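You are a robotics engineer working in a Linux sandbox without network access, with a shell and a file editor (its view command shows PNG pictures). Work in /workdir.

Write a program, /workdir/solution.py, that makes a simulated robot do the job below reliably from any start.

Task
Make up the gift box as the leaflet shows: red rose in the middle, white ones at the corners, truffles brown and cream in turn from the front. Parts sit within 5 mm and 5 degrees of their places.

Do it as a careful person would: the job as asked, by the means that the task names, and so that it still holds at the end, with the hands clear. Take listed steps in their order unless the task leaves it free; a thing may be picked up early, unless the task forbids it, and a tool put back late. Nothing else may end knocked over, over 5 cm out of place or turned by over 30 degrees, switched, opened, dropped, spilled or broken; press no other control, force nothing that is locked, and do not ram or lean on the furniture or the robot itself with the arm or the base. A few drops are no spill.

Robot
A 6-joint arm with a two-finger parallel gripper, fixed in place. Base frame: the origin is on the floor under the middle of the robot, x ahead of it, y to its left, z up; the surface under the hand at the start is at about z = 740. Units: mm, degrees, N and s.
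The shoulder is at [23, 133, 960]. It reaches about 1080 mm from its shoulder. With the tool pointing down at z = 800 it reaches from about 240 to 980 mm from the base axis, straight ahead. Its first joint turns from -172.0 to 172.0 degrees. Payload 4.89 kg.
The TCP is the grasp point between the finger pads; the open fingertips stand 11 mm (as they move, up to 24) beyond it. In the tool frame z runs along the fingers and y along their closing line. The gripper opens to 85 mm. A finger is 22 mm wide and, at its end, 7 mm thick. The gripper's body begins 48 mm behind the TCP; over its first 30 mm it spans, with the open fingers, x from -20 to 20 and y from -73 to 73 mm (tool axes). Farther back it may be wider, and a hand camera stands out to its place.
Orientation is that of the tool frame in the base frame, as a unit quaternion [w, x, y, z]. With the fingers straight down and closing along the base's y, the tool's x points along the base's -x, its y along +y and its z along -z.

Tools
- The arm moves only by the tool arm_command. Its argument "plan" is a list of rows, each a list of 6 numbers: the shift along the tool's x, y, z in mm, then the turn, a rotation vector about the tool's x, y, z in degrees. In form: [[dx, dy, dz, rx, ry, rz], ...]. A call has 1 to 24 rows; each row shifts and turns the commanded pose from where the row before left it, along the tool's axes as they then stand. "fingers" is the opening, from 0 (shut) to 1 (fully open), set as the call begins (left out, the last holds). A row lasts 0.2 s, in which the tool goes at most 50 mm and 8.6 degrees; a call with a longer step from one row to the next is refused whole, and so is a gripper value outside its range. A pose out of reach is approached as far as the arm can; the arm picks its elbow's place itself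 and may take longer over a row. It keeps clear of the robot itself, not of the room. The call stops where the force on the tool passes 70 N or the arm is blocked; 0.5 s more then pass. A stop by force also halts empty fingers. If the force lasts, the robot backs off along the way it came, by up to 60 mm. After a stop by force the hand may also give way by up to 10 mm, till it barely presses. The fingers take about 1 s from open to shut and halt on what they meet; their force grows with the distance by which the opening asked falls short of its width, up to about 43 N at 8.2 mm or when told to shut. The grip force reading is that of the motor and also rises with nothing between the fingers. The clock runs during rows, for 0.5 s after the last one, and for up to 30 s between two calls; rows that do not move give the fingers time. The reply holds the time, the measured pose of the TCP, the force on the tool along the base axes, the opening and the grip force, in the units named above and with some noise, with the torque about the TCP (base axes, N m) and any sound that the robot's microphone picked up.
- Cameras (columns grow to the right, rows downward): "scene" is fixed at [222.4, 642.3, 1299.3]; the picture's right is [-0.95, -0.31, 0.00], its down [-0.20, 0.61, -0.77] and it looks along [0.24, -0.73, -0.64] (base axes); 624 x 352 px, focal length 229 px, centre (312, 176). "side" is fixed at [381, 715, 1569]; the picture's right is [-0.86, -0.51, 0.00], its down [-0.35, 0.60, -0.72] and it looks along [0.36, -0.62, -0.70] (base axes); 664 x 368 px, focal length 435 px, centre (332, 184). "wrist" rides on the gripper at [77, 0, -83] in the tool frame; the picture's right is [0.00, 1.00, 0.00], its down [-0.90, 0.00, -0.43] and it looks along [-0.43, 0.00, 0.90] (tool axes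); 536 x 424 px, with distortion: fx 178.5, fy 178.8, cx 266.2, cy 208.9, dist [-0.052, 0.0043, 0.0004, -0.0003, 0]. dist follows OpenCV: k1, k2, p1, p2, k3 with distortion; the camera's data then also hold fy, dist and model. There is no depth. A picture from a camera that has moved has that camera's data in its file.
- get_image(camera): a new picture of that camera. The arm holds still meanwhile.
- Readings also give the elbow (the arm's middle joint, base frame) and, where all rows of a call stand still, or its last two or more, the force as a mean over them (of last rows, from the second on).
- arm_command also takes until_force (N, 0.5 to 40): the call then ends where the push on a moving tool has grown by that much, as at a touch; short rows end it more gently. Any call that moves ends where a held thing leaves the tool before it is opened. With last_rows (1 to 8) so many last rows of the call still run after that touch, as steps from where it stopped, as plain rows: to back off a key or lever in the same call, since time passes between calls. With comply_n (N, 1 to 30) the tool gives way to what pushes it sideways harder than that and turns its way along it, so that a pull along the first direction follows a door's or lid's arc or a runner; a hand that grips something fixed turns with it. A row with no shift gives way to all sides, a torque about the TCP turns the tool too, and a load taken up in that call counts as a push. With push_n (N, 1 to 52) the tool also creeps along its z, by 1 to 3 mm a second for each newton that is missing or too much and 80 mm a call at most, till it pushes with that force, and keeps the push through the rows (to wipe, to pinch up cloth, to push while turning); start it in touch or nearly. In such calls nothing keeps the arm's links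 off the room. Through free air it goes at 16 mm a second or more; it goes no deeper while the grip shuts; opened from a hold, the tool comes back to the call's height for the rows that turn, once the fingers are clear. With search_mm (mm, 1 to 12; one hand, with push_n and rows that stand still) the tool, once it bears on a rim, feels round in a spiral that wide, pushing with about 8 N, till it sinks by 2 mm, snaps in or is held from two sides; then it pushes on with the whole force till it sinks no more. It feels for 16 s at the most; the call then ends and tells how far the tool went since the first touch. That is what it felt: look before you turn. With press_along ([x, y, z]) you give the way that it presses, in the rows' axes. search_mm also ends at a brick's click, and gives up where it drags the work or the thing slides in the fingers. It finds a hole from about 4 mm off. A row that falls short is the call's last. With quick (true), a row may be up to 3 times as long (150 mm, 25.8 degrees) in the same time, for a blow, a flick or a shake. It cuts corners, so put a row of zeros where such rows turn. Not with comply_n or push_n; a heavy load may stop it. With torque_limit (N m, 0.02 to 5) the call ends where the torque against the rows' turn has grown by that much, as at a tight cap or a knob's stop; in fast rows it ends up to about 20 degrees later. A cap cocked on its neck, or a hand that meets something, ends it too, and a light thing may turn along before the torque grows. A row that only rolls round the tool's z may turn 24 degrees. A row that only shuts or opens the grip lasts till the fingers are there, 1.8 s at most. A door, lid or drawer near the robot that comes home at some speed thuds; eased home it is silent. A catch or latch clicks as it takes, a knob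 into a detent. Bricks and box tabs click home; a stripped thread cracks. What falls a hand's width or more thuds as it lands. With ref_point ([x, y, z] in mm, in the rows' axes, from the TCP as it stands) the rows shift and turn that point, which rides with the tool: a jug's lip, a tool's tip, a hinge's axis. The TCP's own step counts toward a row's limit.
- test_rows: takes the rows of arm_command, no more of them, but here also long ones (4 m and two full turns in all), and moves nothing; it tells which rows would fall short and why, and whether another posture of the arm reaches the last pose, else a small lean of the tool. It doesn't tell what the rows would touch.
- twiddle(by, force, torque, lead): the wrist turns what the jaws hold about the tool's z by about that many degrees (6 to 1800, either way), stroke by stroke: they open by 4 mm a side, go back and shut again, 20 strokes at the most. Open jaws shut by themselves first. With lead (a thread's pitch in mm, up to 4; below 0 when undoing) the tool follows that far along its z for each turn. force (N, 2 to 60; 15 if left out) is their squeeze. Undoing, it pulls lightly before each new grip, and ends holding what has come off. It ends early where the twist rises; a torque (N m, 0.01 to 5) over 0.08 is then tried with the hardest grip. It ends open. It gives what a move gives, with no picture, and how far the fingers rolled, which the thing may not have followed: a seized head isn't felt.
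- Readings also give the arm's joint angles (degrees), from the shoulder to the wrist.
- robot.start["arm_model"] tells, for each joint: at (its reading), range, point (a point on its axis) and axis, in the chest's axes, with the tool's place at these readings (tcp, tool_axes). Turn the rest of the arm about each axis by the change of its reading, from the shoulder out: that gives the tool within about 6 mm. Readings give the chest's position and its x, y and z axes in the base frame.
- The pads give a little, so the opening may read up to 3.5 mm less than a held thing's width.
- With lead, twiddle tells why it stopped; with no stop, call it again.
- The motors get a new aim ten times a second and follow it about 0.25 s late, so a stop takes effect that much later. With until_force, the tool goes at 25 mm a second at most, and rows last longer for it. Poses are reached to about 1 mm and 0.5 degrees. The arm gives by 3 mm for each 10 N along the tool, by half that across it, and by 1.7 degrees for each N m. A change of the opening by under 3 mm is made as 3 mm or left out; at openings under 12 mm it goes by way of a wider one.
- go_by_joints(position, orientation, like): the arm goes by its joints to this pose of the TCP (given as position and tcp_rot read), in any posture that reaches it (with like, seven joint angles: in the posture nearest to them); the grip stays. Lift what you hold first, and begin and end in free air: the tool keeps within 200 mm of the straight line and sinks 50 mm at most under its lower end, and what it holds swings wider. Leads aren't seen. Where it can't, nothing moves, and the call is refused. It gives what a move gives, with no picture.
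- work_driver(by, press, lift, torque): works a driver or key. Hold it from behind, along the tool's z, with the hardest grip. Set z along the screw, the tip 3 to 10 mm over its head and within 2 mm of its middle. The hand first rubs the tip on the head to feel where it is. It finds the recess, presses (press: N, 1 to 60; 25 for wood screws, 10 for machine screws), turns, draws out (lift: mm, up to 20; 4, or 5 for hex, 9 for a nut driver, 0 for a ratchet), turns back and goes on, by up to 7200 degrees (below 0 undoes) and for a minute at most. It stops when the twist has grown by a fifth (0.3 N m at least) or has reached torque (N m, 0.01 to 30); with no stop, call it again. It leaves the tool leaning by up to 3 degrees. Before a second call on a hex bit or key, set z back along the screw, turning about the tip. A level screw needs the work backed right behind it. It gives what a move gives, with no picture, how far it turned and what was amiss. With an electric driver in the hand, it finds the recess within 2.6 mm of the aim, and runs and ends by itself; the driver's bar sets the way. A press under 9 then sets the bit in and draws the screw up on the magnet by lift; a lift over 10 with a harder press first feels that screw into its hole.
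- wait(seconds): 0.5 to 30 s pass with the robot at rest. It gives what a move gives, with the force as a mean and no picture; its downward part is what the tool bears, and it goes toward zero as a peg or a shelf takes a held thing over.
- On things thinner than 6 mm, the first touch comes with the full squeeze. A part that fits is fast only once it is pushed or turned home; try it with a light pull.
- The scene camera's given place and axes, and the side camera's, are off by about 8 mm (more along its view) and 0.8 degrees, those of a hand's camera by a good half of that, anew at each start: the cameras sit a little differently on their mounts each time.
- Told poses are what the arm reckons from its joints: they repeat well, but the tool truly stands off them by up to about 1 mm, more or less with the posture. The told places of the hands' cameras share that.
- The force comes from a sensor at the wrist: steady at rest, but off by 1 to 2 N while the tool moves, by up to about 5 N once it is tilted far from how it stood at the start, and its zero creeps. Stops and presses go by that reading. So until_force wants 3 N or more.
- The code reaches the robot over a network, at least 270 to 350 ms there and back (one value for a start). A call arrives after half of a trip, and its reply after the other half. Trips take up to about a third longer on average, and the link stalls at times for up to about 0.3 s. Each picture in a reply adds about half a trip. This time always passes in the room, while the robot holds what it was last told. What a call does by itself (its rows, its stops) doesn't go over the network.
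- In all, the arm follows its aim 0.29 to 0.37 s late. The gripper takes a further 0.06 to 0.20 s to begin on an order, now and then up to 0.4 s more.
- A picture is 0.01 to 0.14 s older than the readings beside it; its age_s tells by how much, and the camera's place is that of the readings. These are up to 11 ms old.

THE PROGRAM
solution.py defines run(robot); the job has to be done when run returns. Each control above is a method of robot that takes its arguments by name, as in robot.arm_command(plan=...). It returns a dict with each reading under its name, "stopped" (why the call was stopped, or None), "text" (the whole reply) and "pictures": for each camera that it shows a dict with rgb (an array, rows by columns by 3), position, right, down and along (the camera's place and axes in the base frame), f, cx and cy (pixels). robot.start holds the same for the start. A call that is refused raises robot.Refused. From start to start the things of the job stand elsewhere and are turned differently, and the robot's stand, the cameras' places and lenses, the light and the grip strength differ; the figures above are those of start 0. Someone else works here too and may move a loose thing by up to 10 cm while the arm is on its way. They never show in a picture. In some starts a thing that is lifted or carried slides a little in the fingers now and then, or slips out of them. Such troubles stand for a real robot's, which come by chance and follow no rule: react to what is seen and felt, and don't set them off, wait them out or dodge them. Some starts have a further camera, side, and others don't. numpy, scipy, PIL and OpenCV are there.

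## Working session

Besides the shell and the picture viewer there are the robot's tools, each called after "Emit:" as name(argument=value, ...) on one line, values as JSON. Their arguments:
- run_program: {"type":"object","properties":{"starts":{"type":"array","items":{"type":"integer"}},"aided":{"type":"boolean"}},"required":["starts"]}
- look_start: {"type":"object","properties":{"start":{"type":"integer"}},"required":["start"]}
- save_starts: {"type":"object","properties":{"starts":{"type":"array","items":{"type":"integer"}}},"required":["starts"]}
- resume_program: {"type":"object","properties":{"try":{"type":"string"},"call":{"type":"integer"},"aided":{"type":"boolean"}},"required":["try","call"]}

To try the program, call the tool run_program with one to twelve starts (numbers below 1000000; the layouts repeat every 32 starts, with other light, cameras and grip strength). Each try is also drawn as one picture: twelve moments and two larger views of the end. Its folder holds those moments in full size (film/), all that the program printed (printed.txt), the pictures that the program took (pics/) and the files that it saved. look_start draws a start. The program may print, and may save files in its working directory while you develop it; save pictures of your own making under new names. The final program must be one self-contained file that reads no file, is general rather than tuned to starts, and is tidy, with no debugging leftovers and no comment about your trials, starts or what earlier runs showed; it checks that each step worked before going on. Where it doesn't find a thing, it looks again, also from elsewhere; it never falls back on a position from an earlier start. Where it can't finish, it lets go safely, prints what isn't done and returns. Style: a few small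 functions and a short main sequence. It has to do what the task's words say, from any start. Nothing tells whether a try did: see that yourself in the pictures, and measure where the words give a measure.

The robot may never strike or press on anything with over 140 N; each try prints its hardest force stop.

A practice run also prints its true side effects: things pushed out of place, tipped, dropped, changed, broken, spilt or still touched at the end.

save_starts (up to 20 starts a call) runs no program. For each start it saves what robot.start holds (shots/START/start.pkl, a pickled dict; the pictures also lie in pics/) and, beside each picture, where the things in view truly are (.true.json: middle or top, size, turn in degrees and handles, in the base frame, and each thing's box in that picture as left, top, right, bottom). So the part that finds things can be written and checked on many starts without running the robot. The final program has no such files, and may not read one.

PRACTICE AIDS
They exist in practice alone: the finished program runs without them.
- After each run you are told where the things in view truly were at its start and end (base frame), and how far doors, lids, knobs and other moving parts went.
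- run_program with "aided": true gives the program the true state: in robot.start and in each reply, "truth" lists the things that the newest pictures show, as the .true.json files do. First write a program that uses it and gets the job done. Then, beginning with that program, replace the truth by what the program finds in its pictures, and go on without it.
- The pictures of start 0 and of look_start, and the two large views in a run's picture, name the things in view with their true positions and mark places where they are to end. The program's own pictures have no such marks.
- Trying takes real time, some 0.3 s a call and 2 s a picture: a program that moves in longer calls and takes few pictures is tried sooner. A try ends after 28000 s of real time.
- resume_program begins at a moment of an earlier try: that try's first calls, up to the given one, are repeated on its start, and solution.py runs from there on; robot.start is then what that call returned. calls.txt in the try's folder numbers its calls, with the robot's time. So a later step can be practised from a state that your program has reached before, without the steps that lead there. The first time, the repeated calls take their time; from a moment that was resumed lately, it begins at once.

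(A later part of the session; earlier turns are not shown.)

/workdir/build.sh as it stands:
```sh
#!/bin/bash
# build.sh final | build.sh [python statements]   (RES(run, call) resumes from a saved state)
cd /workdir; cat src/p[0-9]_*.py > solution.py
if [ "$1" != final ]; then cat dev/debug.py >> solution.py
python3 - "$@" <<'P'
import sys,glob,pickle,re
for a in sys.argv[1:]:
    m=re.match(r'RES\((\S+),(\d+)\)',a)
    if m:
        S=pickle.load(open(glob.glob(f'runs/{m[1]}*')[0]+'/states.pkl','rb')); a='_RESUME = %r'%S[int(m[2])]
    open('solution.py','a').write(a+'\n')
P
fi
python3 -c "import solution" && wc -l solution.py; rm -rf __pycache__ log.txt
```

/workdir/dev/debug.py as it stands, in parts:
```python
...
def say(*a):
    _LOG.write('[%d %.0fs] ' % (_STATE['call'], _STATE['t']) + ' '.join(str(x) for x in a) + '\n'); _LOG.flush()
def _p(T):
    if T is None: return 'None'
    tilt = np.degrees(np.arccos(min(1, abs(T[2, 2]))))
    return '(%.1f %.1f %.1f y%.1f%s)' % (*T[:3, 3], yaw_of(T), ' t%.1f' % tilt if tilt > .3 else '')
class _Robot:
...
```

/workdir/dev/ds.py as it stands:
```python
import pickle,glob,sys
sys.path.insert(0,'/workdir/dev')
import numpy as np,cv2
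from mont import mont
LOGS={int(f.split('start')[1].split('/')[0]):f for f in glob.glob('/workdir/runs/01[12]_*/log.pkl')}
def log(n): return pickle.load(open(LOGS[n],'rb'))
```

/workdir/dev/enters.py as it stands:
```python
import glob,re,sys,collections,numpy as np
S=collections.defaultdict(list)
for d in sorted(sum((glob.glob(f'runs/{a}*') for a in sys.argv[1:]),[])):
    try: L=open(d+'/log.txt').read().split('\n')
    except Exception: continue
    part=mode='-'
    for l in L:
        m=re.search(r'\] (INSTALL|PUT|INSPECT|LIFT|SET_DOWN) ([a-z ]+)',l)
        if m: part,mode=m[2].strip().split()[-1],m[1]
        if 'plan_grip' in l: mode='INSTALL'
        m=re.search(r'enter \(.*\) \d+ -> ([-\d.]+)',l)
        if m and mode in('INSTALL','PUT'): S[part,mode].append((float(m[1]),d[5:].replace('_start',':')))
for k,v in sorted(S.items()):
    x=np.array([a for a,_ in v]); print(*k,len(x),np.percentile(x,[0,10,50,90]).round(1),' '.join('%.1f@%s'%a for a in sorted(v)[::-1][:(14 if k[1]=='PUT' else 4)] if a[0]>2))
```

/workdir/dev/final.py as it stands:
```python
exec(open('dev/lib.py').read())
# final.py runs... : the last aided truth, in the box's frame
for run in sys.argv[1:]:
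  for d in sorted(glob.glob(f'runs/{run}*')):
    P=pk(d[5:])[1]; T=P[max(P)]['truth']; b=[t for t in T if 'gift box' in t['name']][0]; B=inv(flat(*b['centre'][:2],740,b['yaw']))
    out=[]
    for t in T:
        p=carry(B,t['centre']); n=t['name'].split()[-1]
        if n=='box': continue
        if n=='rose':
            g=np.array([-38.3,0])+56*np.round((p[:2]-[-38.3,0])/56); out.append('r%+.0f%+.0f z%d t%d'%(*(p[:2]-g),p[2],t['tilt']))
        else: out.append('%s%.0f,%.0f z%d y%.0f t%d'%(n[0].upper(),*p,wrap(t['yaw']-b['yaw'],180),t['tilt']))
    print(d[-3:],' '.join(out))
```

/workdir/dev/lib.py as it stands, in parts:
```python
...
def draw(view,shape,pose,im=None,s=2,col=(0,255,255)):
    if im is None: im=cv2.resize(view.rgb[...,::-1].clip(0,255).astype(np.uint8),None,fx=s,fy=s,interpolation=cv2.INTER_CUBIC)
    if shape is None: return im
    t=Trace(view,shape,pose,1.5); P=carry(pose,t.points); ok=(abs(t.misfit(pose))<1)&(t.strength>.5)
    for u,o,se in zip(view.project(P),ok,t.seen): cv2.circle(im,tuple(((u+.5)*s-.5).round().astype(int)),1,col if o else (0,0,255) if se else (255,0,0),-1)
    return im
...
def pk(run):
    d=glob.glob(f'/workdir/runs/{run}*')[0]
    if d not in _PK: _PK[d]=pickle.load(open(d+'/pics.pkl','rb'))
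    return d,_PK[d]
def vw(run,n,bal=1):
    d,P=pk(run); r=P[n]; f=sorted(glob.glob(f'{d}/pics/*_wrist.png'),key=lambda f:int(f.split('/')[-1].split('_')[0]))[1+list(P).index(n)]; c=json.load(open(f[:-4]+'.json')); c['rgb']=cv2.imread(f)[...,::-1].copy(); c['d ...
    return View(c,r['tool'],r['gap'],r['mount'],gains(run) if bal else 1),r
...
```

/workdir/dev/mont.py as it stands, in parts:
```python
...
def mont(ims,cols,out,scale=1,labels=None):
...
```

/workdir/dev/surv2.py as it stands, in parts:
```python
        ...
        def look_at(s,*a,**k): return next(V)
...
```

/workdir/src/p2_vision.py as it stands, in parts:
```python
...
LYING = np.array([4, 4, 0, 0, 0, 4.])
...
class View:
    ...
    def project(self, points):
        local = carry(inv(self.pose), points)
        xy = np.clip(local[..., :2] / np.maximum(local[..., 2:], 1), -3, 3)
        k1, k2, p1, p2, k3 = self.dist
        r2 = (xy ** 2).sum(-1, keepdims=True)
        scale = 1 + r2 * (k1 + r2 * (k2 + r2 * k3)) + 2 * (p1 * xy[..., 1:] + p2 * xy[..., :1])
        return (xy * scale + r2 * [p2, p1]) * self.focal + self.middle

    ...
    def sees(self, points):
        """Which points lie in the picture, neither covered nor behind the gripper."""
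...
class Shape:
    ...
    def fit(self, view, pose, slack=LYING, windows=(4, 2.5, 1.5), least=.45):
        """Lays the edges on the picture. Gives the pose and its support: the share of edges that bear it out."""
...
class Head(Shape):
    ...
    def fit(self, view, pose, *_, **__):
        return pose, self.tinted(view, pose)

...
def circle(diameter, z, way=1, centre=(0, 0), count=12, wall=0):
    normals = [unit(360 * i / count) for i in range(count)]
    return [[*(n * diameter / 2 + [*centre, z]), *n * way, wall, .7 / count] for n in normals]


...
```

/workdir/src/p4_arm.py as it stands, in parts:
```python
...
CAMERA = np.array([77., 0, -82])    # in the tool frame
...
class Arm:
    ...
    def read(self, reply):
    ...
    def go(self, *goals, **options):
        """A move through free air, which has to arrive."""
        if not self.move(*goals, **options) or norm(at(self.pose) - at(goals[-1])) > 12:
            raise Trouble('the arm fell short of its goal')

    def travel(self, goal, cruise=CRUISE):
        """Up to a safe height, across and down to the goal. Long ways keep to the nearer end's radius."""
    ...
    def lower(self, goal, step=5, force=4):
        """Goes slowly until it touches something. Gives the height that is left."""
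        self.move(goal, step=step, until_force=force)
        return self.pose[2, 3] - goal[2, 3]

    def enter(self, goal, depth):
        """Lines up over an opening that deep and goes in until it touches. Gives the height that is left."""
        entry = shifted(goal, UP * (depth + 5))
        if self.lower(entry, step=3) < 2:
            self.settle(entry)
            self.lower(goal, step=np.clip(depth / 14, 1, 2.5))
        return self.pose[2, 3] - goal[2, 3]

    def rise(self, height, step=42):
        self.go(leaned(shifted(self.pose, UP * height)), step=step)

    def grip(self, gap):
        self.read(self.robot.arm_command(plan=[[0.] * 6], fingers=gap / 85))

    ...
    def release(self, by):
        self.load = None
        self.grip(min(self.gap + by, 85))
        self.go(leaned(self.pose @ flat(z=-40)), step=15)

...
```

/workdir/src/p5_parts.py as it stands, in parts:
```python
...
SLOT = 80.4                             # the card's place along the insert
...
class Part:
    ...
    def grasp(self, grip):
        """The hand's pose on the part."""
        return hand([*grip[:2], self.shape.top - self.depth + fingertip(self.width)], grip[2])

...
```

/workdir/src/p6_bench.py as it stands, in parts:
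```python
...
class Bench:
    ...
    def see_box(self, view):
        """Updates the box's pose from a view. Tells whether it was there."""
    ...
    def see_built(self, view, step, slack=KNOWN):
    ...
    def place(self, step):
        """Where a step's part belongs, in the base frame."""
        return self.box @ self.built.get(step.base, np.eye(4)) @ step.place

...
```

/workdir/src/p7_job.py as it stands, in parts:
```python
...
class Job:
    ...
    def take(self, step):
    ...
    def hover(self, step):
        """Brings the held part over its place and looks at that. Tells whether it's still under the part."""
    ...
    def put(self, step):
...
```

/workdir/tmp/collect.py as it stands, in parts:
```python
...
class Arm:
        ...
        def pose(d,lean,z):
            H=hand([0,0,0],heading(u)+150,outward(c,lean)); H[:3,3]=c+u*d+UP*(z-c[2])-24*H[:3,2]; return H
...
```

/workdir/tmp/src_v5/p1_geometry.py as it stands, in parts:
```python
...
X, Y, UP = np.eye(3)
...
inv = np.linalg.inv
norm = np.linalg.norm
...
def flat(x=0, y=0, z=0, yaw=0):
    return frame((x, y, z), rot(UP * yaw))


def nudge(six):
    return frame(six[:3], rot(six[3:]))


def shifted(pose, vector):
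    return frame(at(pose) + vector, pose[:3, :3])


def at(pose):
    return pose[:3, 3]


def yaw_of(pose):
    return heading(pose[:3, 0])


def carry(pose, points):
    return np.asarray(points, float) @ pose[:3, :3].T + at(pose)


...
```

Emit:
run_program(starts=[192,193,195,196,198,199,202,203,204,205], aided=true)

```text
start 192: the program ran to its end; ended at 1319 s after 648 calls; force stops 0; side effects: none; picture: runs/046_start192/film.png
truly, at the start (base frame, mm): wooden gift box middle [757.0, 39.0, 770.0], turned -90.0 degrees; plywood divider middle [603.0, 87.0, 771.0], turned 14.0 degrees; plastic liner middle [646.0, -205.0, 758.0], turned -91.0 degrees; foam bar middle [849.0, -140.0, 762.0], turned -1.0 degrees; foam bar middle [906.0, -274.0, 762.0], turned -30.0 degrees; foam bar middle [881.0, -438.0, 762.0], turned -51.0 degrees; short rose middle [760.0, 441.0, 795.0], turned -70.0 degrees; short rose middle [831.0, 469.0, 795.0], turned -30.0 degrees; short rose middle [740.0, 274.0, 795.0], turned 10.0 degrees; short rose middle [810.0, 300.0, 795.0], turned 50.0 degrees; short rose middle [884.0, 324.0, 795.0], turned 90.0 degrees; short rose middle [686.0, 414.0, 795.0], turned 130.0 degrees; short rose middle [855.0, 395.0, 795.0], turned 170.0 degrees; short rose middle [714.0, 343.0, 795.0], turned -150.0 degrees; short rose middle [785.0, 369.0, 795.0], turned -110.0 degrees; truffle insert middle [640.0, -478.0, 765.0], turned 133.0 degrees
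truly, at the end (base frame, mm): wooden gift box middle [757.0, 39.0, 770.0], turned -90.0 degrees; plywood divider middle [756.0, -18.0, 773.0], turned 90.0 degrees; plastic liner middle [759.0, 77.0, 766.0], turned -90.0 degrees; foam bar middle [702.0, 78.0, 774.0], turned 90.0 degrees; foam bar middle [812.0, 76.0, 774.0], turned -90.0 degrees; foam bar middle [757.0, 76.0, 774.0], turned -90.0 degrees; short rose middle [704.0, 134.0, 801.0], turned -31.0 degrees; short rose middle [702.0, 79.0, 801.0], turned -40.0 degrees; short rose middle [813.0, 131.0, 801.0], turned -27.0 degrees; short rose middle [755.0, 20.0, 801.0], turned -42.0 degrees; short rose middle [759.0, 76.0, 801.0], turned 142.0 degrees; short rose middle [758.0, 130.0, 801.0], turned 139.0 degrees; short rose middle [701.0, 21.0, 801.0], turned 145.0 degrees; short rose middle [812.0, 75.0, 801.0], turned 139.0 degrees; short rose middle [811.0, 19.0, 801.0], turned 147.0 degrees; truffle insert middle [757.0, -58.0, 773.0], turned -90.0 degrees
[311] card: the card does not go in; [346] card: the card does not go in; [648] The gift box is made up.;

start 193: the program ran to its end; ended at 1211 s after 554 calls; force stops 0; side effects: none; picture: runs/046_start193/film.png
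truly, at the start (base frame, mm): wooden gift box middle [732.0, -60.0, 770.0], turned -86.0 degrees; plywood divider middle [574.0, -88.0, 771.0], turned 1.0 degrees; plastic liner middle [577.0, -341.0, 758.0], turned -89.0 degrees; foam bar middle [802.0, -267.0, 762.0], turned -5.0 degrees; foam bar middle [862.0, -373.0, 762.0], turned -21.0 degrees; foam bar middle [824.0, -526.0, 762.0], turned -17.0 degrees; short rose middle [745.0, 351.0, 795.0], turned -79.0 degrees; short rose middle [819.0, 367.0, 795.0], turned -39.0 degrees; short rose middle [698.0, 190.0, 795.0], turned 1.0 degrees; short rose middle [771.0, 204.0, 795.0], turned 41.0 degrees; short rose middle [849.0, 216.0, 795.0], turned 81.0 degrees; short rose middle [667.0, 337.0, 795.0], turned 121.0 degrees; short rose middle [831.0, 291.0, 795.0], turned 161.0 degrees; short rose middle [683.0, 262.0, 795.0], turned -159.0 degrees; short rose middle [758.0, 276.0, 795.0], turned -119.0 degrees; truffle insert middle [592.0, -580.0, 765.0], turned 166.0 degrees
truly, at the end (base frame, mm): wooden gift box middle [732.0, -60.0, 770.0], turned -86.0 degrees; plywood divider middle [736.0, -116.0, 773.0], turned 94.0 degrees; plastic liner middle [731.0, -21.0, 766.0], turned -86.0 degrees; foam bar middle [675.0, -26.0, 774.0], turned 94.0 degrees; foam bar middle [785.0, -17.0, 774.0], turned -86.0 degrees; foam bar middle [729.0, -22.0, 774.0], turned 94.0 degrees; short rose middle [672.0, 31.0, 801.0], turned -27.0 degrees; short rose middle [673.0, -25.0, 801.0], turned -37.0 degrees; short rose middle [781.0, 40.0, 801.0], turned -24.0 degrees; short rose middle [731.0, -77.0, 801.0], turned -38.0 degrees; short rose middle [732.0, -22.0, 801.0], turned 151.0 degrees; short rose middle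 [726.0, 32.0, 801.0], turned 144.0 degrees; short rose middle [678.0, -82.0, 801.0], turned 154.0 degrees; short rose middle [787.0, -18.0, 801.0], turned 142.0 degrees; short rose middle [789.0, -73.0, 801.0], turned 153.0 degrees; truffle insert middle [739.0, -155.0, 773.0], turned -86.0 degrees
[193] cream truffle: the cream truffle is no longer there; [554] The gift box is made up.;

start 195: the program ran to its end; ended at 1166 s after 553 calls; force stops 0; side effects: none; picture: runs/046_start195/film.png
truly, at the start (base frame, mm): wooden gift box middle [694.0, -20.0, 770.0], turned -92.0 degrees; plywood divider middle [551.0, 16.0, 771.0], turned -14.0 degrees; plastic liner middle [585.0, -277.0, 758.0], turned -95.0 degrees; foam bar middle [789.0, -213.0, 762.0], turned 0.0 degrees; foam bar middle [839.0, -350.0, 762.0], turned -4.0 degrees; foam bar middle [841.0, -542.0, 762.0], turned -118.0 degrees; short rose middle [722.0, 346.0, 795.0], turned -90.0 degrees; short rose middle [798.0, 347.0, 795.0], turned -50.0 degrees; short rose middle [645.0, 196.0, 795.0], turned -10.0 degrees; short rose middle [719.0, 196.0, 795.0], turned 30.0 degrees; short rose middle [798.0, 193.0, 795.0], turned 70.0 degrees; short rose middle [643.0, 346.0, 795.0], turned 110.0 degrees; short rose middle [795.0, 270.0, 795.0], turned 150.0 degrees; short rose middle [644.0, 270.0, 795.0], turned -170.0 degrees; short rose middle [720.0, 269.0, 795.0], turned -130.0 degrees; truffle insert middle [603.0, -578.0, 765.0], turned -90.0 degrees
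truly, at the end (base frame, mm): wooden gift box middle [694.0, -19.0, 770.0], turned -91.0 degrees; plywood divider middle [693.0, -75.0, 773.0], turned -91.0 degrees; plastic liner middle [693.0, 20.0, 766.0], turned -91.0 degrees; foam bar middle [639.0, 21.0, 774.0], turned -91.0 degrees; foam bar middle [694.0, 19.0, 774.0], turned 88.0 degrees; foam bar middle [749.0, 19.0, 774.0], turned -92.0 degrees; short rose middle [641.0, 78.0, 801.0], turned -33.0 degrees; short rose middle [639.0, 22.0, 801.0], turned -42.0 degrees; short rose middle [751.0, 76.0, 801.0], turned -28.0 degrees; short rose middle [692.0, -35.0, 801.0], turned -43.0 degrees; short rose middle [694.0, 20.0, 801.0], turned 141.0 degrees; short rose middle [698.0, 74.0, 801.0], turned 138.0 degrees; short rose middle [637.0, -36.0, 801.0], turned 146.0 degrees; short rose middle [751.0, 17.0, 801.0], turned 136.0 degrees; short rose middle [748.0, -38.0, 801.0], turned 146.0 degrees; truffle insert middle [691.0, -115.0, 773.0], turned -91.0 degrees
[101] foam bar: the foam bar is no longer there; [553] The gift box is made up.;

start 196: the program ran to its end; ended at 1119 s after 537 calls; force stops 0; side effects: none; picture: runs/046_start196/film.png
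truly, at the start (base frame, mm): wooden gift box middle [831.0, 43.0, 770.0], turned -93.0 degrees; plywood divider middle [663.0, -9.0, 771.0], turned -18.0 degrees; plastic liner middle [701.0, -211.0, 758.0], turned -79.0 degrees; foam bar middle [875.0, -209.0, 762.0], turned 101.0 degrees; foam bar middle [821.0, -439.0, 762.0], turned -3.0 degrees; foam bar middle [974.0, -345.0, 762.0], turned -1.0 degrees; short rose middle [801.0, 387.0, 795.0], turned -92.0 degrees; short rose middle [877.0, 386.0, 795.0], turned -52.0 degrees; short rose middle [720.0, 239.0, 795.0], turned -12.0 degrees; short rose middle [794.0, 237.0, 795.0], turned 28.0 degrees; short rose middle [872.0, 232.0, 795.0], turned 68.0 degrees; short rose middle [722.0, 390.0, 795.0], turned 108.0 degrees; short rose middle [871.0, 309.0, 795.0], turned 148.0 degrees; short rose middle [721.0, 313.0, 795.0], turned -172.0 degrees; short rose middle [797.0, 310.0, 795.0], turned -132.0 degrees; truffle insert middle [702.0, -355.0, 765.0], turned -90.0 degrees
truly, at the end (base frame, mm): wooden gift box middle [831.0, 43.0, 770.0], turned -94.0 degrees; plywood divider middle [829.0, -14.0, 773.0], turned -94.0 degrees; plastic liner middle [835.0, 82.0, 766.0], turned -93.0 degrees; foam bar middle [778.0, 83.0, 774.0], turned 87.0 degrees; foam bar middle [889.0, 78.0, 774.0], turned 87.0 degrees; foam bar middle [833.0, 81.0, 774.0], turned 87.0 degrees; short rose middle [781.0, 140.0, 801.0], turned -35.0 degrees; short rose middle [777.0, 84.0, 801.0], turned -46.0 degrees; short rose middle [893.0, 133.0, 801.0], turned -32.0 degrees; short rose middle [830.0, 24.0, 801.0], turned -46.0 degrees; short rose middle [834.0, 79.0, 801.0], turned 146.0 degrees; short rose middle [837.0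, 135.0, 801.0], turned 138.0 degrees; short rose middle [774.0, 27.0, 801.0], turned 144.0 degrees; short rose middle [889.0, 76.0, 801.0], turned 134.0 degrees; short rose middle [885.0, 21.0, 801.0], turned 145.0 degrees; truffle insert middle [826.0, -53.0, 773.0], turned -94.0 degrees
[537] The gift box is made up.;

start 198: the program ran to its end; ended at 1179 s after 571 calls; force stops 0; side effects: none; picture: runs/046_start198/film.png
truly, at the start (base frame, mm): wooden gift box middle [708.0, -51.0, 770.0], turned -88.0 degrees; plywood divider middle [539.0, -98.0, 771.0], turned -6.0 degrees; plastic liner middle [584.0, -305.0, 758.0], turned -85.0 degrees; foam bar middle [810.0, -242.0, 762.0], turned -2.0 degrees; foam bar middle [821.0, -352.0, 762.0], turned -13.0 degrees; foam bar middle [782.0, -547.0, 762.0], turned -157.0 degrees; short rose middle [714.0, 297.0, 795.0], turned -96.0 degrees; short rose middle [789.0, 291.0, 795.0], turned -57.0 degrees; short rose middle [621.0, 157.0, 795.0], turned -17.0 degrees; short rose middle [695.0, 149.0, 795.0], turned 23.0 degrees; short rose middle [773.0, 137.0, 795.0], turned 63.0 degrees; short rose middle [635.0, 307.0, 795.0], turned 103.0 degrees; short rose middle [778.0, 214.0, 795.0], turned 143.0 degrees; short rose middle [628.0, 230.0, 795.0], turned -177.0 degrees; short rose middle [704.0, 222.0, 795.0], turned -136.0 degrees; truffle insert middle [600.0, -568.0, 765.0], turned -153.0 degrees
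truly, at the end (base frame, mm): wooden gift box middle [708.0, -51.0, 770.0], turned -88.0 degrees; plywood divider middle [711.0, -107.0, 773.0], turned -88.0 degrees; plastic liner middle [705.0, -11.0, 766.0], turned -88.0 degrees; foam bar middle [649.0, -14.0, 774.0], turned -88.0 degrees; foam bar middle [761.0, -11.0, 774.0], turned 92.0 degrees; foam bar middle [706.0, -13.0, 774.0], turned -88.0 degrees; short rose middle [762.0, -67.0, 801.0], turned 150.0 degrees; short rose middle [650.0, -15.0, 801.0], turned -40.0 degrees; short rose middle [651.0, -68.0, 801.0], turned -24.0 degrees; short rose middle [705.0, -68.0, 801.0], turned -35.0 degrees; short rose middle [704.0, -14.0, 801.0], turned -33.0 degrees; short rose middle [705.0, 41.0, 801.0], turned 141.0 degrees; short rose middle [647.0, 42.0, 801.0], turned 150.0 degrees; short rose middle [761.0, -11.0, 801.0], turned 141.0 degrees; short rose middle [759.0, 45.0, 801.0], turned 150.0 degrees; truffle insert middle [712.0, -146.0, 773.0], turned -88.0 degrees
[146] insert: the part slipped out of the fingers; [571] The gift box is made up.;

start 199: the program ran to its end; ended at 1108 s after 527 calls; force stops 0; side effects: none; picture: runs/046_start199/film.png
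truly, at the start (base frame, mm): wooden gift box middle [774.0, 66.0, 770.0], turned -102.0 degrees; plywood divider middle [592.0, 114.0, 771.0], turned -9.0 degrees; plastic liner middle [649.0, -248.0, 758.0], turned -81.0 degrees; foam bar middle [890.0, -169.0, 762.0], turned 4.0 degrees; foam bar middle [944.0, -324.0, 762.0], turned 124.0 degrees; foam bar middle [827.0, -412.0, 762.0], turned 92.0 degrees; short rose middle [784.0, 432.0, 795.0], turned -78.0 degrees; short rose middle [858.0, 449.0, 795.0], turned -38.0 degrees; short rose middle [740.0, 270.0, 795.0], turned 2.0 degrees; short rose middle [812.0, 285.0, 795.0], turned 42.0 degrees; short rose middle [890.0, 298.0, 795.0], turned 82.0 degrees; short rose middle [707.0, 417.0, 795.0], turned 122.0 degrees; short rose middle [871.0, 373.0, 795.0], turned 162.0 degrees; short rose middle [724.0, 342.0, 795.0], turned -158.0 degrees; short rose middle [798.0, 357.0, 795.0], turned -118.0 degrees; truffle insert middle [635.0, -431.0, 765.0], turned 113.0 degrees
truly, at the end (base frame, mm): wooden gift box middle [774.0, 65.0, 770.0], turned -102.0 degrees; plywood divider middle [762.0, 11.0, 773.0], turned -102.0 degrees; plastic liner middle [780.0, 103.0, 766.0], turned -101.0 degrees; foam bar middle [726.0, 114.0, 774.0], turned -101.0 degrees; foam bar middle [780.0, 102.0, 774.0], turned 79.0 degrees; foam bar middle [834.0, 92.0, 774.0], turned 78.0 degrees; short rose middle [739.0, 169.0, 801.0], turned -43.0 degrees; short rose middle [727.0, 113.0, 801.0], turned -54.0 degrees; short rose middle [845.0, 147.0, 801.0], turned -41.0 degrees; short rose middle [769.0, 45.0, 801.0], turned -54.0 degrees; short rose middle [781.0, 100.0, 801.0], turned 136.0 degrees; short rose middle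 [793.0, 155.0, 801.0], turned 129.0 degrees; short rose middle [715.0, 58.0, 801.0], turned 137.0 degrees; short rose middle [834.0, 92.0, 801.0], turned 127.0 degrees; short rose middle [822.0, 36.0, 801.0], turned 136.0 degrees; truffle insert middle [756.0, -28.0, 773.0], turned -102.0 degrees
[527] The gift box is made up.;

start 202: the program ran to its end; ended at 1113 s after 537 calls; force stops 0; side effects: none; picture: runs/046_start202/film.png
truly, at the start (base frame, mm): wooden gift box middle [791.0, 48.0, 770.0], turned -88.0 degrees; plywood divider middle [622.0, 90.0, 771.0], turned 27.0 degrees; plastic liner middle [641.0, -218.0, 758.0], turned -90.0 degrees; foam bar middle [931.0, -137.0, 762.0], turned 3.0 degrees; foam bar middle [839.0, -236.0, 762.0], turned 8.0 degrees; foam bar middle [947.0, -414.0, 762.0], turned 40.0 degrees; short rose middle [755.0, 409.0, 795.0], turned -75.0 degrees; short rose middle [828.0, 431.0, 795.0], turned -35.0 degrees; short rose middle [722.0, 244.0, 795.0], turned 5.0 degrees; short rose middle [793.0, 264.0, 795.0], turned 45.0 degrees; short rose middle [870.0, 282.0, 795.0], turned 85.0 degrees; short rose middle [679.0, 388.0, 795.0], turned 125.0 degrees; short rose middle [846.0, 355.0, 795.0], turned 165.0 degrees; short rose middle [701.0, 315.0, 795.0], turned -155.0 degrees; short rose middle [774.0, 335.0, 795.0], turned -115.0 degrees; truffle insert middle [700.0, -457.0, 765.0], turned -12.0 degrees
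truly, at the end (base frame, mm): wooden gift box middle [791.0, 48.0, 770.0], turned -88.0 degrees; plywood divider middle [793.0, -8.0, 773.0], turned 92.0 degrees; plastic liner middle [790.0, 87.0, 766.0], turned -88.0 degrees; foam bar middle [846.0, 88.0, 774.0], turned -87.0 degrees; foam bar middle [735.0, 84.0, 774.0], turned 93.0 degrees; foam bar middle [790.0, 86.0, 774.0], turned 93.0 degrees; short rose middle [734.0, 140.0, 801.0], turned -28.0 degrees; short rose middle [733.0, 86.0, 801.0], turned -38.0 degrees; short rose middle [845.0, 144.0, 801.0], turned -25.0 degrees; short rose middle [793.0, 29.0, 801.0], turned -39.0 degrees; short rose middle [792.0, 86.0, 801.0], turned 152.0 degrees; short rose middle [789.0, 141.0, 801.0], turned 142.0 degrees; short rose middle [736.0, 28.0, 801.0], turned 151.0 degrees; short rose middle [847.0, 86.0, 801.0], turned 139.0 degrees; short rose middle [847.0, 32.0, 801.0], turned 150.0 degrees; truffle insert middle [795.0, -48.0, 773.0], turned -88.0 degrees
[537] The gift box is made up.;

start 203: the program ran to its end; ended at 1086 s after 534 calls; force stops 0; side effects: none; picture: runs/046_start203/film.png
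truly, at the start (base frame, mm): wooden gift box middle [761.0, -66.0, 770.0], turned -90.0 degrees; plywood divider middle [623.0, -160.0, 771.0], turned 0.0 degrees; plastic liner middle [653.0, -369.0, 758.0], turned 9.0 degrees; foam bar middle [845.0, -271.0, 762.0], turned -1.0 degrees; foam bar middle [848.0, -367.0, 762.0], turned -2.0 degrees; foam bar middle [894.0, -516.0, 762.0], turned 66.0 degrees; short rose middle [753.0, 348.0, 795.0], turned -73.0 degrees; short rose middle [825.0, 372.0, 795.0], turned -33.0 degrees; short rose middle [724.0, 183.0, 795.0], turned 7.0 degrees; short rose middle [795.0, 205.0, 795.0], turned 47.0 degrees; short rose middle [871.0, 225.0, 795.0], turned 87.0 degrees; short rose middle [678.0, 325.0, 795.0], turned 127.0 degrees; short rose middle [845.0, 298.0, 795.0], turned 167.0 degrees; short rose middle [702.0, 253.0, 795.0], turned -153.0 degrees; short rose middle [774.0, 275.0, 795.0], turned -113.0 degrees; truffle insert middle [636.0, -560.0, 765.0], turned 106.0 degrees
truly, at the end (base frame, mm): wooden gift box middle [761.0, -66.0, 770.0], turned -90.0 degrees; plywood divider middle [762.0, -122.0, 773.0], turned 90.0 degrees; plastic liner middle [761.0, -27.0, 766.0], turned 90.0 degrees; foam bar middle [706.0, -28.0, 774.0], turned -90.0 degrees; foam bar middle [817.0, -28.0, 774.0], turned 90.0 degrees; foam bar middle [762.0, -27.0, 774.0], turned 90.0 degrees; short rose middle [708.0, 28.0, 801.0], turned -31.0 degrees; short rose middle [705.0, -28.0, 801.0], turned -41.0 degrees; short rose middle [817.0, 29.0, 801.0], turned -26.0 degrees; short rose middle [760.0, -84.0, 801.0], turned -34.0 degrees; short rose middle [764.0, -27.0, 801.0], turned 148.0 degrees; short rose middle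 [763.0, 27.0, 801.0], turned 139.0 degrees; short rose middle [706.0, -85.0, 801.0], turned 148.0 degrees; short rose middle [819.0, -30.0, 801.0], turned 137.0 degrees; short rose middle [817.0, -86.0, 801.0], turned 146.0 degrees; truffle insert middle [761.0, -161.0, 773.0], turned -90.0 degrees
[54] liner: the liner is no longer there; [534] The gift box is made up.;

start 204: the program ran to its end; ended at 1140 s after 514 calls; force stops 0; side effects: none; picture: runs/046_start204/film.png
truly, at the start (base frame, mm): wooden gift box middle [720.0, -11.0, 770.0], turned -93.0 degrees; plywood divider middle [542.0, 92.0, 771.0], turned -2.0 degrees; plastic liner middle [578.0, -288.0, 758.0], turned -93.0 degrees; foam bar middle [809.0, -218.0, 762.0], turned -3.0 degrees; foam bar middle [794.0, -303.0, 762.0], turned -8.0 degrees; foam bar middle [780.0, -467.0, 762.0], turned -97.0 degrees; short rose middle [734.0, 353.0, 795.0], turned -92.0 degrees; short rose middle [810.0, 352.0, 795.0], turned -52.0 degrees; short rose middle [653.0, 206.0, 795.0], turned -12.0 degrees; short rose middle [727.0, 203.0, 795.0], turned 28.0 degrees; short rose middle [805.0, 197.0, 795.0], turned 68.0 degrees; short rose middle [655.0, 356.0, 795.0], turned 108.0 degrees; short rose middle [805.0, 275.0, 795.0], turned 148.0 degrees; short rose middle [654.0, 279.0, 795.0], turned -172.0 degrees; short rose middle [730.0, 276.0, 795.0], turned -132.0 degrees; truffle insert middle [623.0, -474.0, 765.0], turned 55.0 degrees
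truly, at the end (base frame, mm): wooden gift box middle [720.0, -11.0, 770.0], turned -93.0 degrees; plywood divider middle [718.0, -66.0, 773.0], turned -93.0 degrees; plastic liner middle [722.0, 29.0, 766.0], turned -93.0 degrees; foam bar middle [666.0, 32.0, 774.0], turned -93.0 degrees; foam bar middle [777.0, 25.0, 774.0], turned 88.0 degrees; foam bar middle [722.0, 27.0, 774.0], turned -93.0 degrees; short rose middle [670.0, 87.0, 801.0], turned -35.0 degrees; short rose middle [666.0, 31.0, 801.0], turned -43.0 degrees; short rose middle [781.0, 81.0, 801.0], turned -30.0 degrees; short rose middle [717.0, -28.0, 801.0], turned -45.0 degrees; short rose middle [724.0, 27.0, 801.0], turned 142.0 degrees; short rose middle [726.0, 82.0, 801.0], turned 136.0 degrees; short rose middle [664.0, -25.0, 801.0], turned 147.0 degrees; short rose middle [780.0, 24.0, 801.0], turned 136.0 degrees; short rose middle [774.0, -32.0, 801.0], turned 146.0 degrees; truffle insert middle [716.0, -106.0, 773.0], turned -93.0 degrees
[140] insert: the insert is no longer there; [514] The gift box is made up.;

start 205: the program ran to its end; ended at 1187 s after 564 calls; force stops 0; side effects: none; picture: runs/046_start205/film.png
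truly, at the start (base frame, mm): wooden gift box middle [736.0, -64.0, 770.0], turned -87.0 degrees; plywood divider middle [593.0, -74.0, 771.0], turned 6.0 degrees; plastic liner middle [589.0, -316.0, 758.0], turned -96.0 degrees; foam bar middle [789.0, -251.0, 762.0], turned -2.0 degrees; foam bar middle [794.0, -377.0, 762.0], turned -9.0 degrees; foam bar middle [899.0, -519.0, 762.0], turned -28.0 degrees; short rose middle [712.0, 328.0, 795.0], turned -82.0 degrees; short rose middle [787.0, 340.0, 795.0], turned -42.0 degrees; short rose middle [658.0, 169.0, 795.0], turned -2.0 degrees; short rose middle [731.0, 180.0, 795.0], turned 38.0 degrees; short rose middle [809.0, 187.0, 795.0], turned 78.0 degrees; short rose middle [634.0, 318.0, 795.0], turned 118.0 degrees; short rose middle [795.0, 263.0, 795.0], turned 158.0 degrees; short rose middle [646.0, 242.0, 795.0], turned -162.0 degrees; short rose middle [722.0, 252.0, 795.0], turned -122.0 degrees; truffle insert middle [669.0, -558.0, 765.0], turned 20.0 degrees
truly, at the end (base frame, mm): wooden gift box middle [736.0, -64.0, 770.0], turned -87.0 degrees; plywood divider middle [740.0, -120.0, 773.0], turned 93.0 degrees; plastic liner middle [733.0, -26.0, 766.0], turned -87.0 degrees; foam bar middle [678.0, -30.0, 774.0], turned 93.0 degrees; foam bar middle [788.0, -24.0, 774.0], turned 93.0 degrees; foam bar middle [734.0, -27.0, 774.0], turned -87.0 degrees; short rose middle [676.0, 27.0, 801.0], turned -27.0 degrees; short rose middle [676.0, -29.0, 801.0], turned -39.0 degrees; short rose middle [785.0, 33.0, 801.0], turned -24.0 degrees; short rose middle [735.0, -81.0, 801.0], turned -37.0 degrees; short rose middle [733.0, -27.0, 801.0], turned 148.0 degrees; short rose middle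 [732.0, 27.0, 801.0], turned 143.0 degrees; short rose middle [681.0, -87.0, 801.0], turned 152.0 degrees; short rose middle [790.0, -25.0, 801.0], turned 149.0 degrees; short rose middle [791.0, -81.0, 801.0], turned 152.0 degrees; truffle insert middle [742.0, -159.0, 773.0], turned -87.0 degrees
[564] The gift box is made up.;
```

```bash
cd /workdir; python3 dev/final.py 046 | sed 's/ z61//g;s/ z3[34]//g;s/ z26//' | cut -c1-260; python3 dev/enters.py 046 | grep PUT; awk -F'[][ ]' '$2>=255 && $2<=395' runs/046_start192/log.txt | grep "enter\|pale\|insert ->" | cut -c1-120 | sed 's/see_built v //' | head -42
```

```text
192 D57,-1 y0 t0 L-38,2 y0 t0 B-39,-55 y0 t0 B-37,55 y0 t0 B-37,0 y0 t0 r-1+3 t4 r-2+1 t0 r+2+0 t3 r+1-2 t0 r+1+2 t4 r+3+1 t4 r+0+0 t3 r+2-1 t0 r+2-2 t2 I97,0 y0 t0
193 D56,0 y0 t0 L-39,2 y0 t0 B-38,-54 y0 t0 B-39,56 y0 t0 B-38,-0 y0 t0 r-1+2 t3 r-1-0 t0 r-2-0 t0 r-1-2 t0 r+0+3 t4 r+2+0 t3 r+0+1 t3 r+0+2 t2 r-1-0 t0 I95,0 y0 t0
195 D56,-0 y0 t0 L-39,-2 y0 t0 B-39,-56 y0 t0 B-38,-1 y-1 t0 B-39,54 y-1 t0 r-2+1 t4 r-2+0 t2 r-2-1 t1 r-2-2 t0 r-1-1 t0 r+1+2 t4 r+0-1 t3 r+1+0 t3 r+0-2 t3 I96,-1 y0 t0
196 D57,2 y0 t0 L-39,1 y1 t0 B-36,-56 y1 t0 B-39,55 y1 t0 B-38,-1 y1 t0 r+1-1 t2 r+1-1 t0 r+0-0 t3 r+1+0 t4 r+2+0 t4 r+2-0 t3 r+2+0 t2 r+1-0 t2 r+0-1 t1 I96,2 y0 t0
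198 D56,1 y0 t0 L-40,-2 y0 t0 B-39,-58 y0 t0 B-38,54 y0 t0 B-38,-1 y0 t0 r+0-3 t1 r+0-1 t3 r-3-2 t4 r-1-4 t3 r+1-3 t3 r+2+0 t3 r-1-2 t1 r+0-2 t0 r+0-2 t2 I95,1 y0 t0
199 D55,-1 y0 t0 L-38,-2 y1 t0 B-38,-57 y1 t0 B-37,-2 y1 t0 B-39,53 y0 t0 r-0+0 t4 r+1+0 t4 r-1-4 t0 r+3-1 t4 r+3-0 t3 r+2-0 t4 r+1-0 t3 r-1-3 t3 r+1-3 t1 I95,2 y0 t0
202 D56,0 y0 t0 L-39,0 y0 t0 B-38,56 y1 t0 B-38,-55 y1 t0 B-38,0 y1 t0 r+0+2 t3 r-2-1 t2 r+0+1 t2 r+1+1 t2 r+0+2 t3 r+1+1 t3 r+0+0 t2 r+2+1 t3 r+0-1 t0 I96,1 y0 t0
203 D56,1 y0 t0 L-39,0 y0 t0 B-38,-55 y0 t0 B-38,56 y0 t0 B-39,1 y0 t0 r+0+3 t3 r+0+0 t1 r-1+0 t3 r+0-1 t3 r-1+3 t4 r+1+2 t3 r+1+1 t4 r+2+2 t3 r+2+0 t3 I95,0 y0 t0
204 D55,1 y0 t0 L-40,-0 y0 t0 B-40,-56 y0 t0 B-39,55 y1 t0 B-38,0 y0 t0 r-1+1 t4 r-1-0 t3 r-1+0 t3 r-1-2 t0 r+0+2 t3 r+1+1 t3 r-1+1 t3 r+0+2 t3 r+0-1 t2 I95,1 y0 t0
205 D56,1 y0 t0 L-38,-1 y0 t0 B-37,-56 y0 t0 B-37,54 y0 t0 B-37,-0 y0 t0 r+0+1 t1 r+0-2 t1 r-0-2 t4 r-1-2 t3 r+1-1 t0 r+3+1 t4 r+2-0 t4 r+2-0 t2 r+2-2 t2 I95,1 y0 t0
card PUT 20 [ 1.7  2.   8.8 16.3] 16.4@046:192 16.4@046:192 16.3@046:192 16.2@046:192 16.2@046:192 16.2@046:192 16.2@046:192 16.2@046:192 16.1@046:192 14.6@046:192 3.1@046:193 2.9@046:192 2.9@046:202 2.6@046:205
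divider PUT 10 [1.1 1.3 1.8 2.9] 3.0@046:204 2.9@046:199 2.1@046:205
insert PUT 10 [3.8 3.8 4.2 5.1] 6.6@046:193 4.9@046:192 4.8@046:203 4.5@046:204 4.4@046:196 4.1@046:198 3.9@046:205 3.9@046:202 3.8@046:199 3.8@046:195
liner PUT 10 [-1.2 -0.4 -0.1  1. ] 
rose PUT 109 [ 0.2  1.3  2.7 44.2] 45.8@046:205 45.4@046:205 45.3@046:193 45.2@046:199 45.2@046:192 45.1@046:203 45.1@046:193 44.5@046:196 44.5@046:204 44.5@046:198 44.3@046:195 44.2@046:205 43.5@046:192 43.2@046:204
truffle PUT 40 [-1.5 -0.8  0.2  1.1] 
[257 576s]   enter (806.2 -56.9 811.0 y179.6) 15 -> -0.47 
[261 582s]     fit pale by (-0.1 -0.1 -2.5 y0.0 t0.4) 1.00
[261 582s]     fit pale by (-0.2 -0.1 0.0 y0.0) 1.00
[263 586s]     search pale [[(565.3 80.0 746.5 y13.7) 1.00]]
[263 586s]   plan_grip card pale(565.3 80.0 746.5 y13.7)1.00 -> [(565.3 80.0 810.8 y-76.3) (565.3 80.0 746.5 y13.7)] 
[266 593s]     search pale [[(568.7 71.9 746.5 y13.6) 0.99]]
[266 593s]     fit pale by (-0.0 0.0 0.0 y-0.0) 1.00
[268 600s]   enter (565.3 80.0 810.8 y-76.3) 20 -> -0.01 
[272 606s]   insert -> True (96.1 -0.4 8.0 y-0.2)
[276 616s]   enter (835.8 -57.7 848.3 y-90.4) 14 -> 16.20 
[279 619s]   insert -> True (95.9 -0.4 8.0 y-0.2)
[283 630s]   enter (836.6 -56.7 848.3 y-90.4) 14 -> 14.60 
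[286 632s]   insert -> True (96.1 -0.6 8.0 y-0.2)
[292 644s]   enter (834.9 -58.6 848.3 y-90.4) 14 -> 16.21 
[295 647s]   insert -> True (95.9 -0.6 8.0 y-0.2)
[301 659s]   enter (836.4 -58.2 848.3 y-90.5) 14 -> 16.22 
[304 662s]   insert -> True (96.2 -0.4 8.0 y-0.2)
[310 674s]   enter (835.0 -56.8 848.3 y-90.5) 14 -> 16.13 
[313 676s]   insert -> True (96.0 -0.3 8.0 y-0.4)
[316 685s]   enter (835.8 -57.8 848.3 y-90.4) 14 -> 16.44 
[319 687s]   insert -> True (95.7 -0.5 8.0 y-0.3)
[322 696s]   enter (836.6 -56.7 848.3 y-90.5) 14 -> 16.24 
[325 699s]   insert -> True (96.2 -0.5 8.0 y-0.2)
[330 710s]   enter (834.9 -58.6 848.3 y-90.5) 14 -> 16.33 
[333 712s]   insert -> True (96.2 -0.5 8.0 y-0.1)
[339 725s]   enter (836.8 -58.4 848.3 y-90.4) 14 -> 16.44 
[342 728s]   insert -> True (96.1 -0.4 8.0 y-0.2)
[345 736s]   enter (835.1 -56.8 848.3 y-90.4) 14 -> 16.24 
[348 739s]   insert -> True (96.2 -0.4 8.0 y-0.1)
[351 750s]   enter (835.6 -57.0 848.3 y-90.2) 14 -> 2.94 
[355 758s]     fit pale by (1.6 -0.0 1.8 y-0.6 t3.7) 1.00
[355 758s]     fit pale by (5.9 -0.1 0.0 y-0.6) 1.00
[375 806s]   enter (885.5 326.1 832.3 y84.7) 28 -> 0.22 
[386 826s]   enter (754.9 76.8 836.5 y136.7 t3.3) 47 -> 45.19 
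```

```bash
cd /workdir && for d in runs/04[36]*; do echo -n "${d: -3}:"; grep -A6 "INSPECT card" $d/log.txt | grep "fit pale" | sed 's/.*by//' | tr '\n' ' '; echo; done; cat > tmp/t.py <<'E'
exec(open('dev/lib.py').read())
import re
ims=[];lab=[]
for run in sys.argv[1:]:
    d,P=pk(run); L=open(d+'/log.txt').read(); c=int(re.findall(r'\[(\d+) \d+s\] INSTALL red',L)[0])
    def card(r): return r['box']@dict(r['built'])['insert']@flat(0,SLOT,38,90)
    ks=[k for k in P if k>c+3]
    def sc(k):
        e=carry(inv(card(P[k])),carry(P[k]['tool'],CAMERA)); return abs(e[0])+.15*norm(e)
    for k in sorted(ks,key=sc):
        v,r=vw(run,k); C=card(r)
        if v.sees(carry(C,[[0,0,60],[0,27,60],[0,-27,60]])).all(): break
    im=draw(v,None,None,s=6); u=v.project(carry(C,[0,0,30])).astype(int)
    for p in v.project(carry(C,[[0,y,z] for y in (-27.5,27.5) for z in (12,36,60)])): cv2.circle(im,tuple(((p+.5)*6-.5).round().astype(int)),2,(0,0,255),-1)
    im=cv2.copyMakeBorder(im,300,300,300,300,0); ims.append(im[300+(u[1]-32)*6:300+(u[1]+32)*6,300+(u[0]-32)*6:300+(u[0]+32)*6]); lab.append('%s:%d %s'%(run[-3:],k,carry(inv(C),at(v.pose)).round().astype(int)))
mont(ims,4,'tmp/a.png',1,lab)
E
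python3 tmp/t.py 046_start192 046_start193 046_start195 046_start196 046_start198 046_start199 046_start202 046_start203
```

```text
156: (0.1 -0.0 0.1 y-0.0) 1.00  (0.3 -0.0 0.0 y-0.1) 1.00 
162: (-1.2 -0.0 -1.2 y0.3 t2.9) 1.00  (-4.8 -0.0 0.0 y0.4) 1.00 
168: (0.5 -0.0 0.5 y-0.4 t1.2) 1.00  (1.8 -0.0 0.0 y-0.6) 1.00 
169: (-0.8 0.0 -0.7 y-0.2 t1.9) 1.00  (-3.0 0.0 0.0 y-0.3) 1.00 
175: (-1.2 -0.0 -1.1 y0.0 t2.8) 1.00  (-4.5 -0.0 0.0 y-0.0) 1.00 
184:
188: (-1.1 -0.0 -1.1 y0.1 t2.6) 1.00  (-4.2 -0.0 0.0 y0.2) 1.00 
189: (0.1 -0.0 0.1 y-0.1) 1.00  (0.4 -0.0 0.0 y-0.1) 1.00 
192: (1.6 -0.0 1.8 y-0.6 t3.7) 1.00  (5.9 -0.1 0.0 y-0.6) 1.00 
193: (-0.1 0.0 -0.1 y-0.0 t0.3) 1.00  (-0.5 0.0 0.0 y-0.0) 1.00 
195: (0.2 0.0 0.2 y0.3 t0.6) 1.00  (0.8 0.0 0.0 y0.5) 1.00 
196: (0.2 -0.0 0.3 y-0.1 t0.5) 1.00  (0.9 -0.0 0.0 y-0.1) 1.00 
198: (0.3 -0.0 0.4 y-0.0 t0.8) 1.00  (1.3 -0.0 0.0 y-0.0) 1.00 
199: (0.9 0.0 0.9 y0.1 t2.0) 1.00  (3.3 0.0 0.0 y0.1) 1.00 
202: (-0.8 -0.0 -0.8 y0.2 t2.0) 1.00  (-3.2 -0.0 0.0 y0.2) 1.00 
203: (0.5 0.0 0.5 y0.0 t1.2) 1.00  (1.9 0.0 0.0 y0.1) 1.00 
204: (0.3 0.0 0.3 y0.1 t0.7) 1.00  (1.1 0.0 0.0 y0.1) 1.00 
205: (-1.0 -0.0 -1.0 y0.1 t2.5) 1.00  (-4.0 -0.0 0.0 y0.1) 1.00 
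```

View /workdir/tmp/a.png

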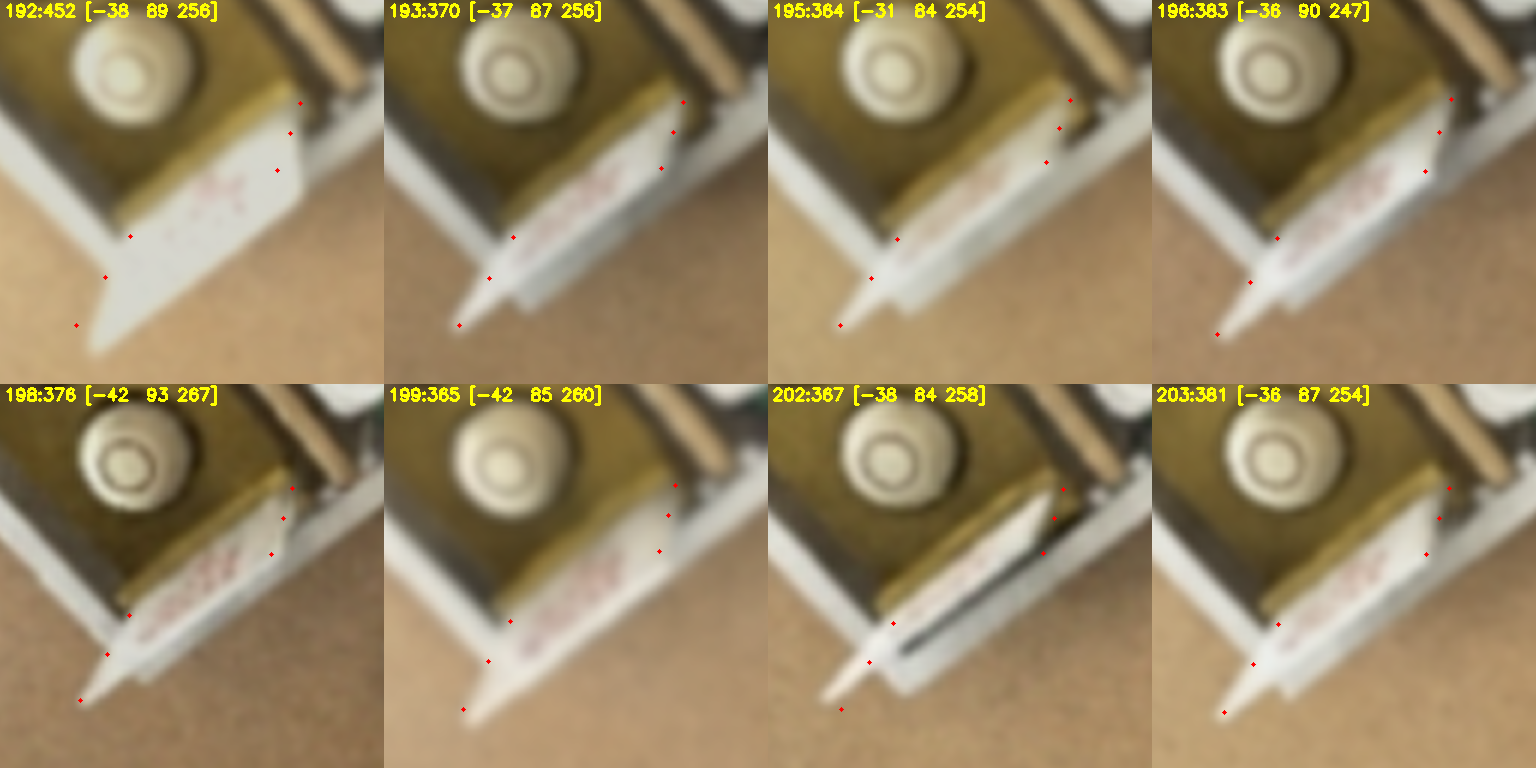

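```bash
cd /workdir && for r in 192 205 202; do grep "INSTALL card" runs/046_start$r/log.txt; done; cat > tmp/exp.py <<'E'
def run(robot):
    job = Job(_Robot(robot)); arm, bench = job.arm, job.bench; step = job.todo[0]; part = step.part
    job.take(step); out = []
    for k in range(16):
        roll, lean, push = [(0, 0, 0), (5, 2, 1.5), (5, 2.5, 1), (5, 0, 0)][k % 4]
        for n, sx in enumerate([0, .5, -.5, 1, -1] * 3):
            job.hover(step); place = bench.place(step)
            goal = place @ nudge([sx, 0, -2 + 27.5 * np.sin(np.radians(roll)), roll, 0, 0]) @ inv(arm.load)
            arm.go(shifted(goal, UP * min(arm.pose[2, 3] - goal[2, 3], 40)), step=20)
            left = arm.enter(goal, 14)
            if left < 6: break
            arm.rise(20, step=10)
        if roll:
            s = (1 if k % 8 < 4 else -1)
            foot = place @ flat(sx, 0, left - 2)
            arm.go(foot @ nudge([-s * push, 0, 2.5, 0, -s * lean, 0]) @ inv(arm.load), step=1)
            l2 = arm.lower(foot @ nudge([-s * push, 0, -2, 0, -s * lean, 0]) @ inv(arm.load), step=1, force=3)
        arm.release(12); m = []
        for h in (200, 150):
            v = arm.look_at(carry(place, [-110, 0, 60]), h, yaw_of(place), off=-5); bench.see_box(v); bench.see_built(v, step.base, LYING)
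            m.append(at(inv(bench.place(step)) @ part.boxed.fit(v, bench.place(step), LYING, (8, 4, 2.5, 1.5), least=.2)[0])[0])
        say('RES', k, (roll, lean, push), 'tries', n + 1, 'sx', sx, 'left %.1f' % left, 'top %.1f %.1f' % tuple(m), 'insert', _p(bench.built[step.base]))
        g = part.grasp(part.grips[0]); goal = bench.place(step) @ g
        arm.grip(20); arm.travel(shifted(goal, UP * 45)); arm.enter(goal, 20); arm.grip(0); arm.load = inv(g); arm.rise(45, step=15)
    job.put(step)
E
./build.sh "RES(046_start192,261)" "$(cat tmp/exp.py)"
```

```text
[261 582s] INSTALL card
[273 618s] INSTALL card
[253 572s] INSTALL card
1428 solution.py
```

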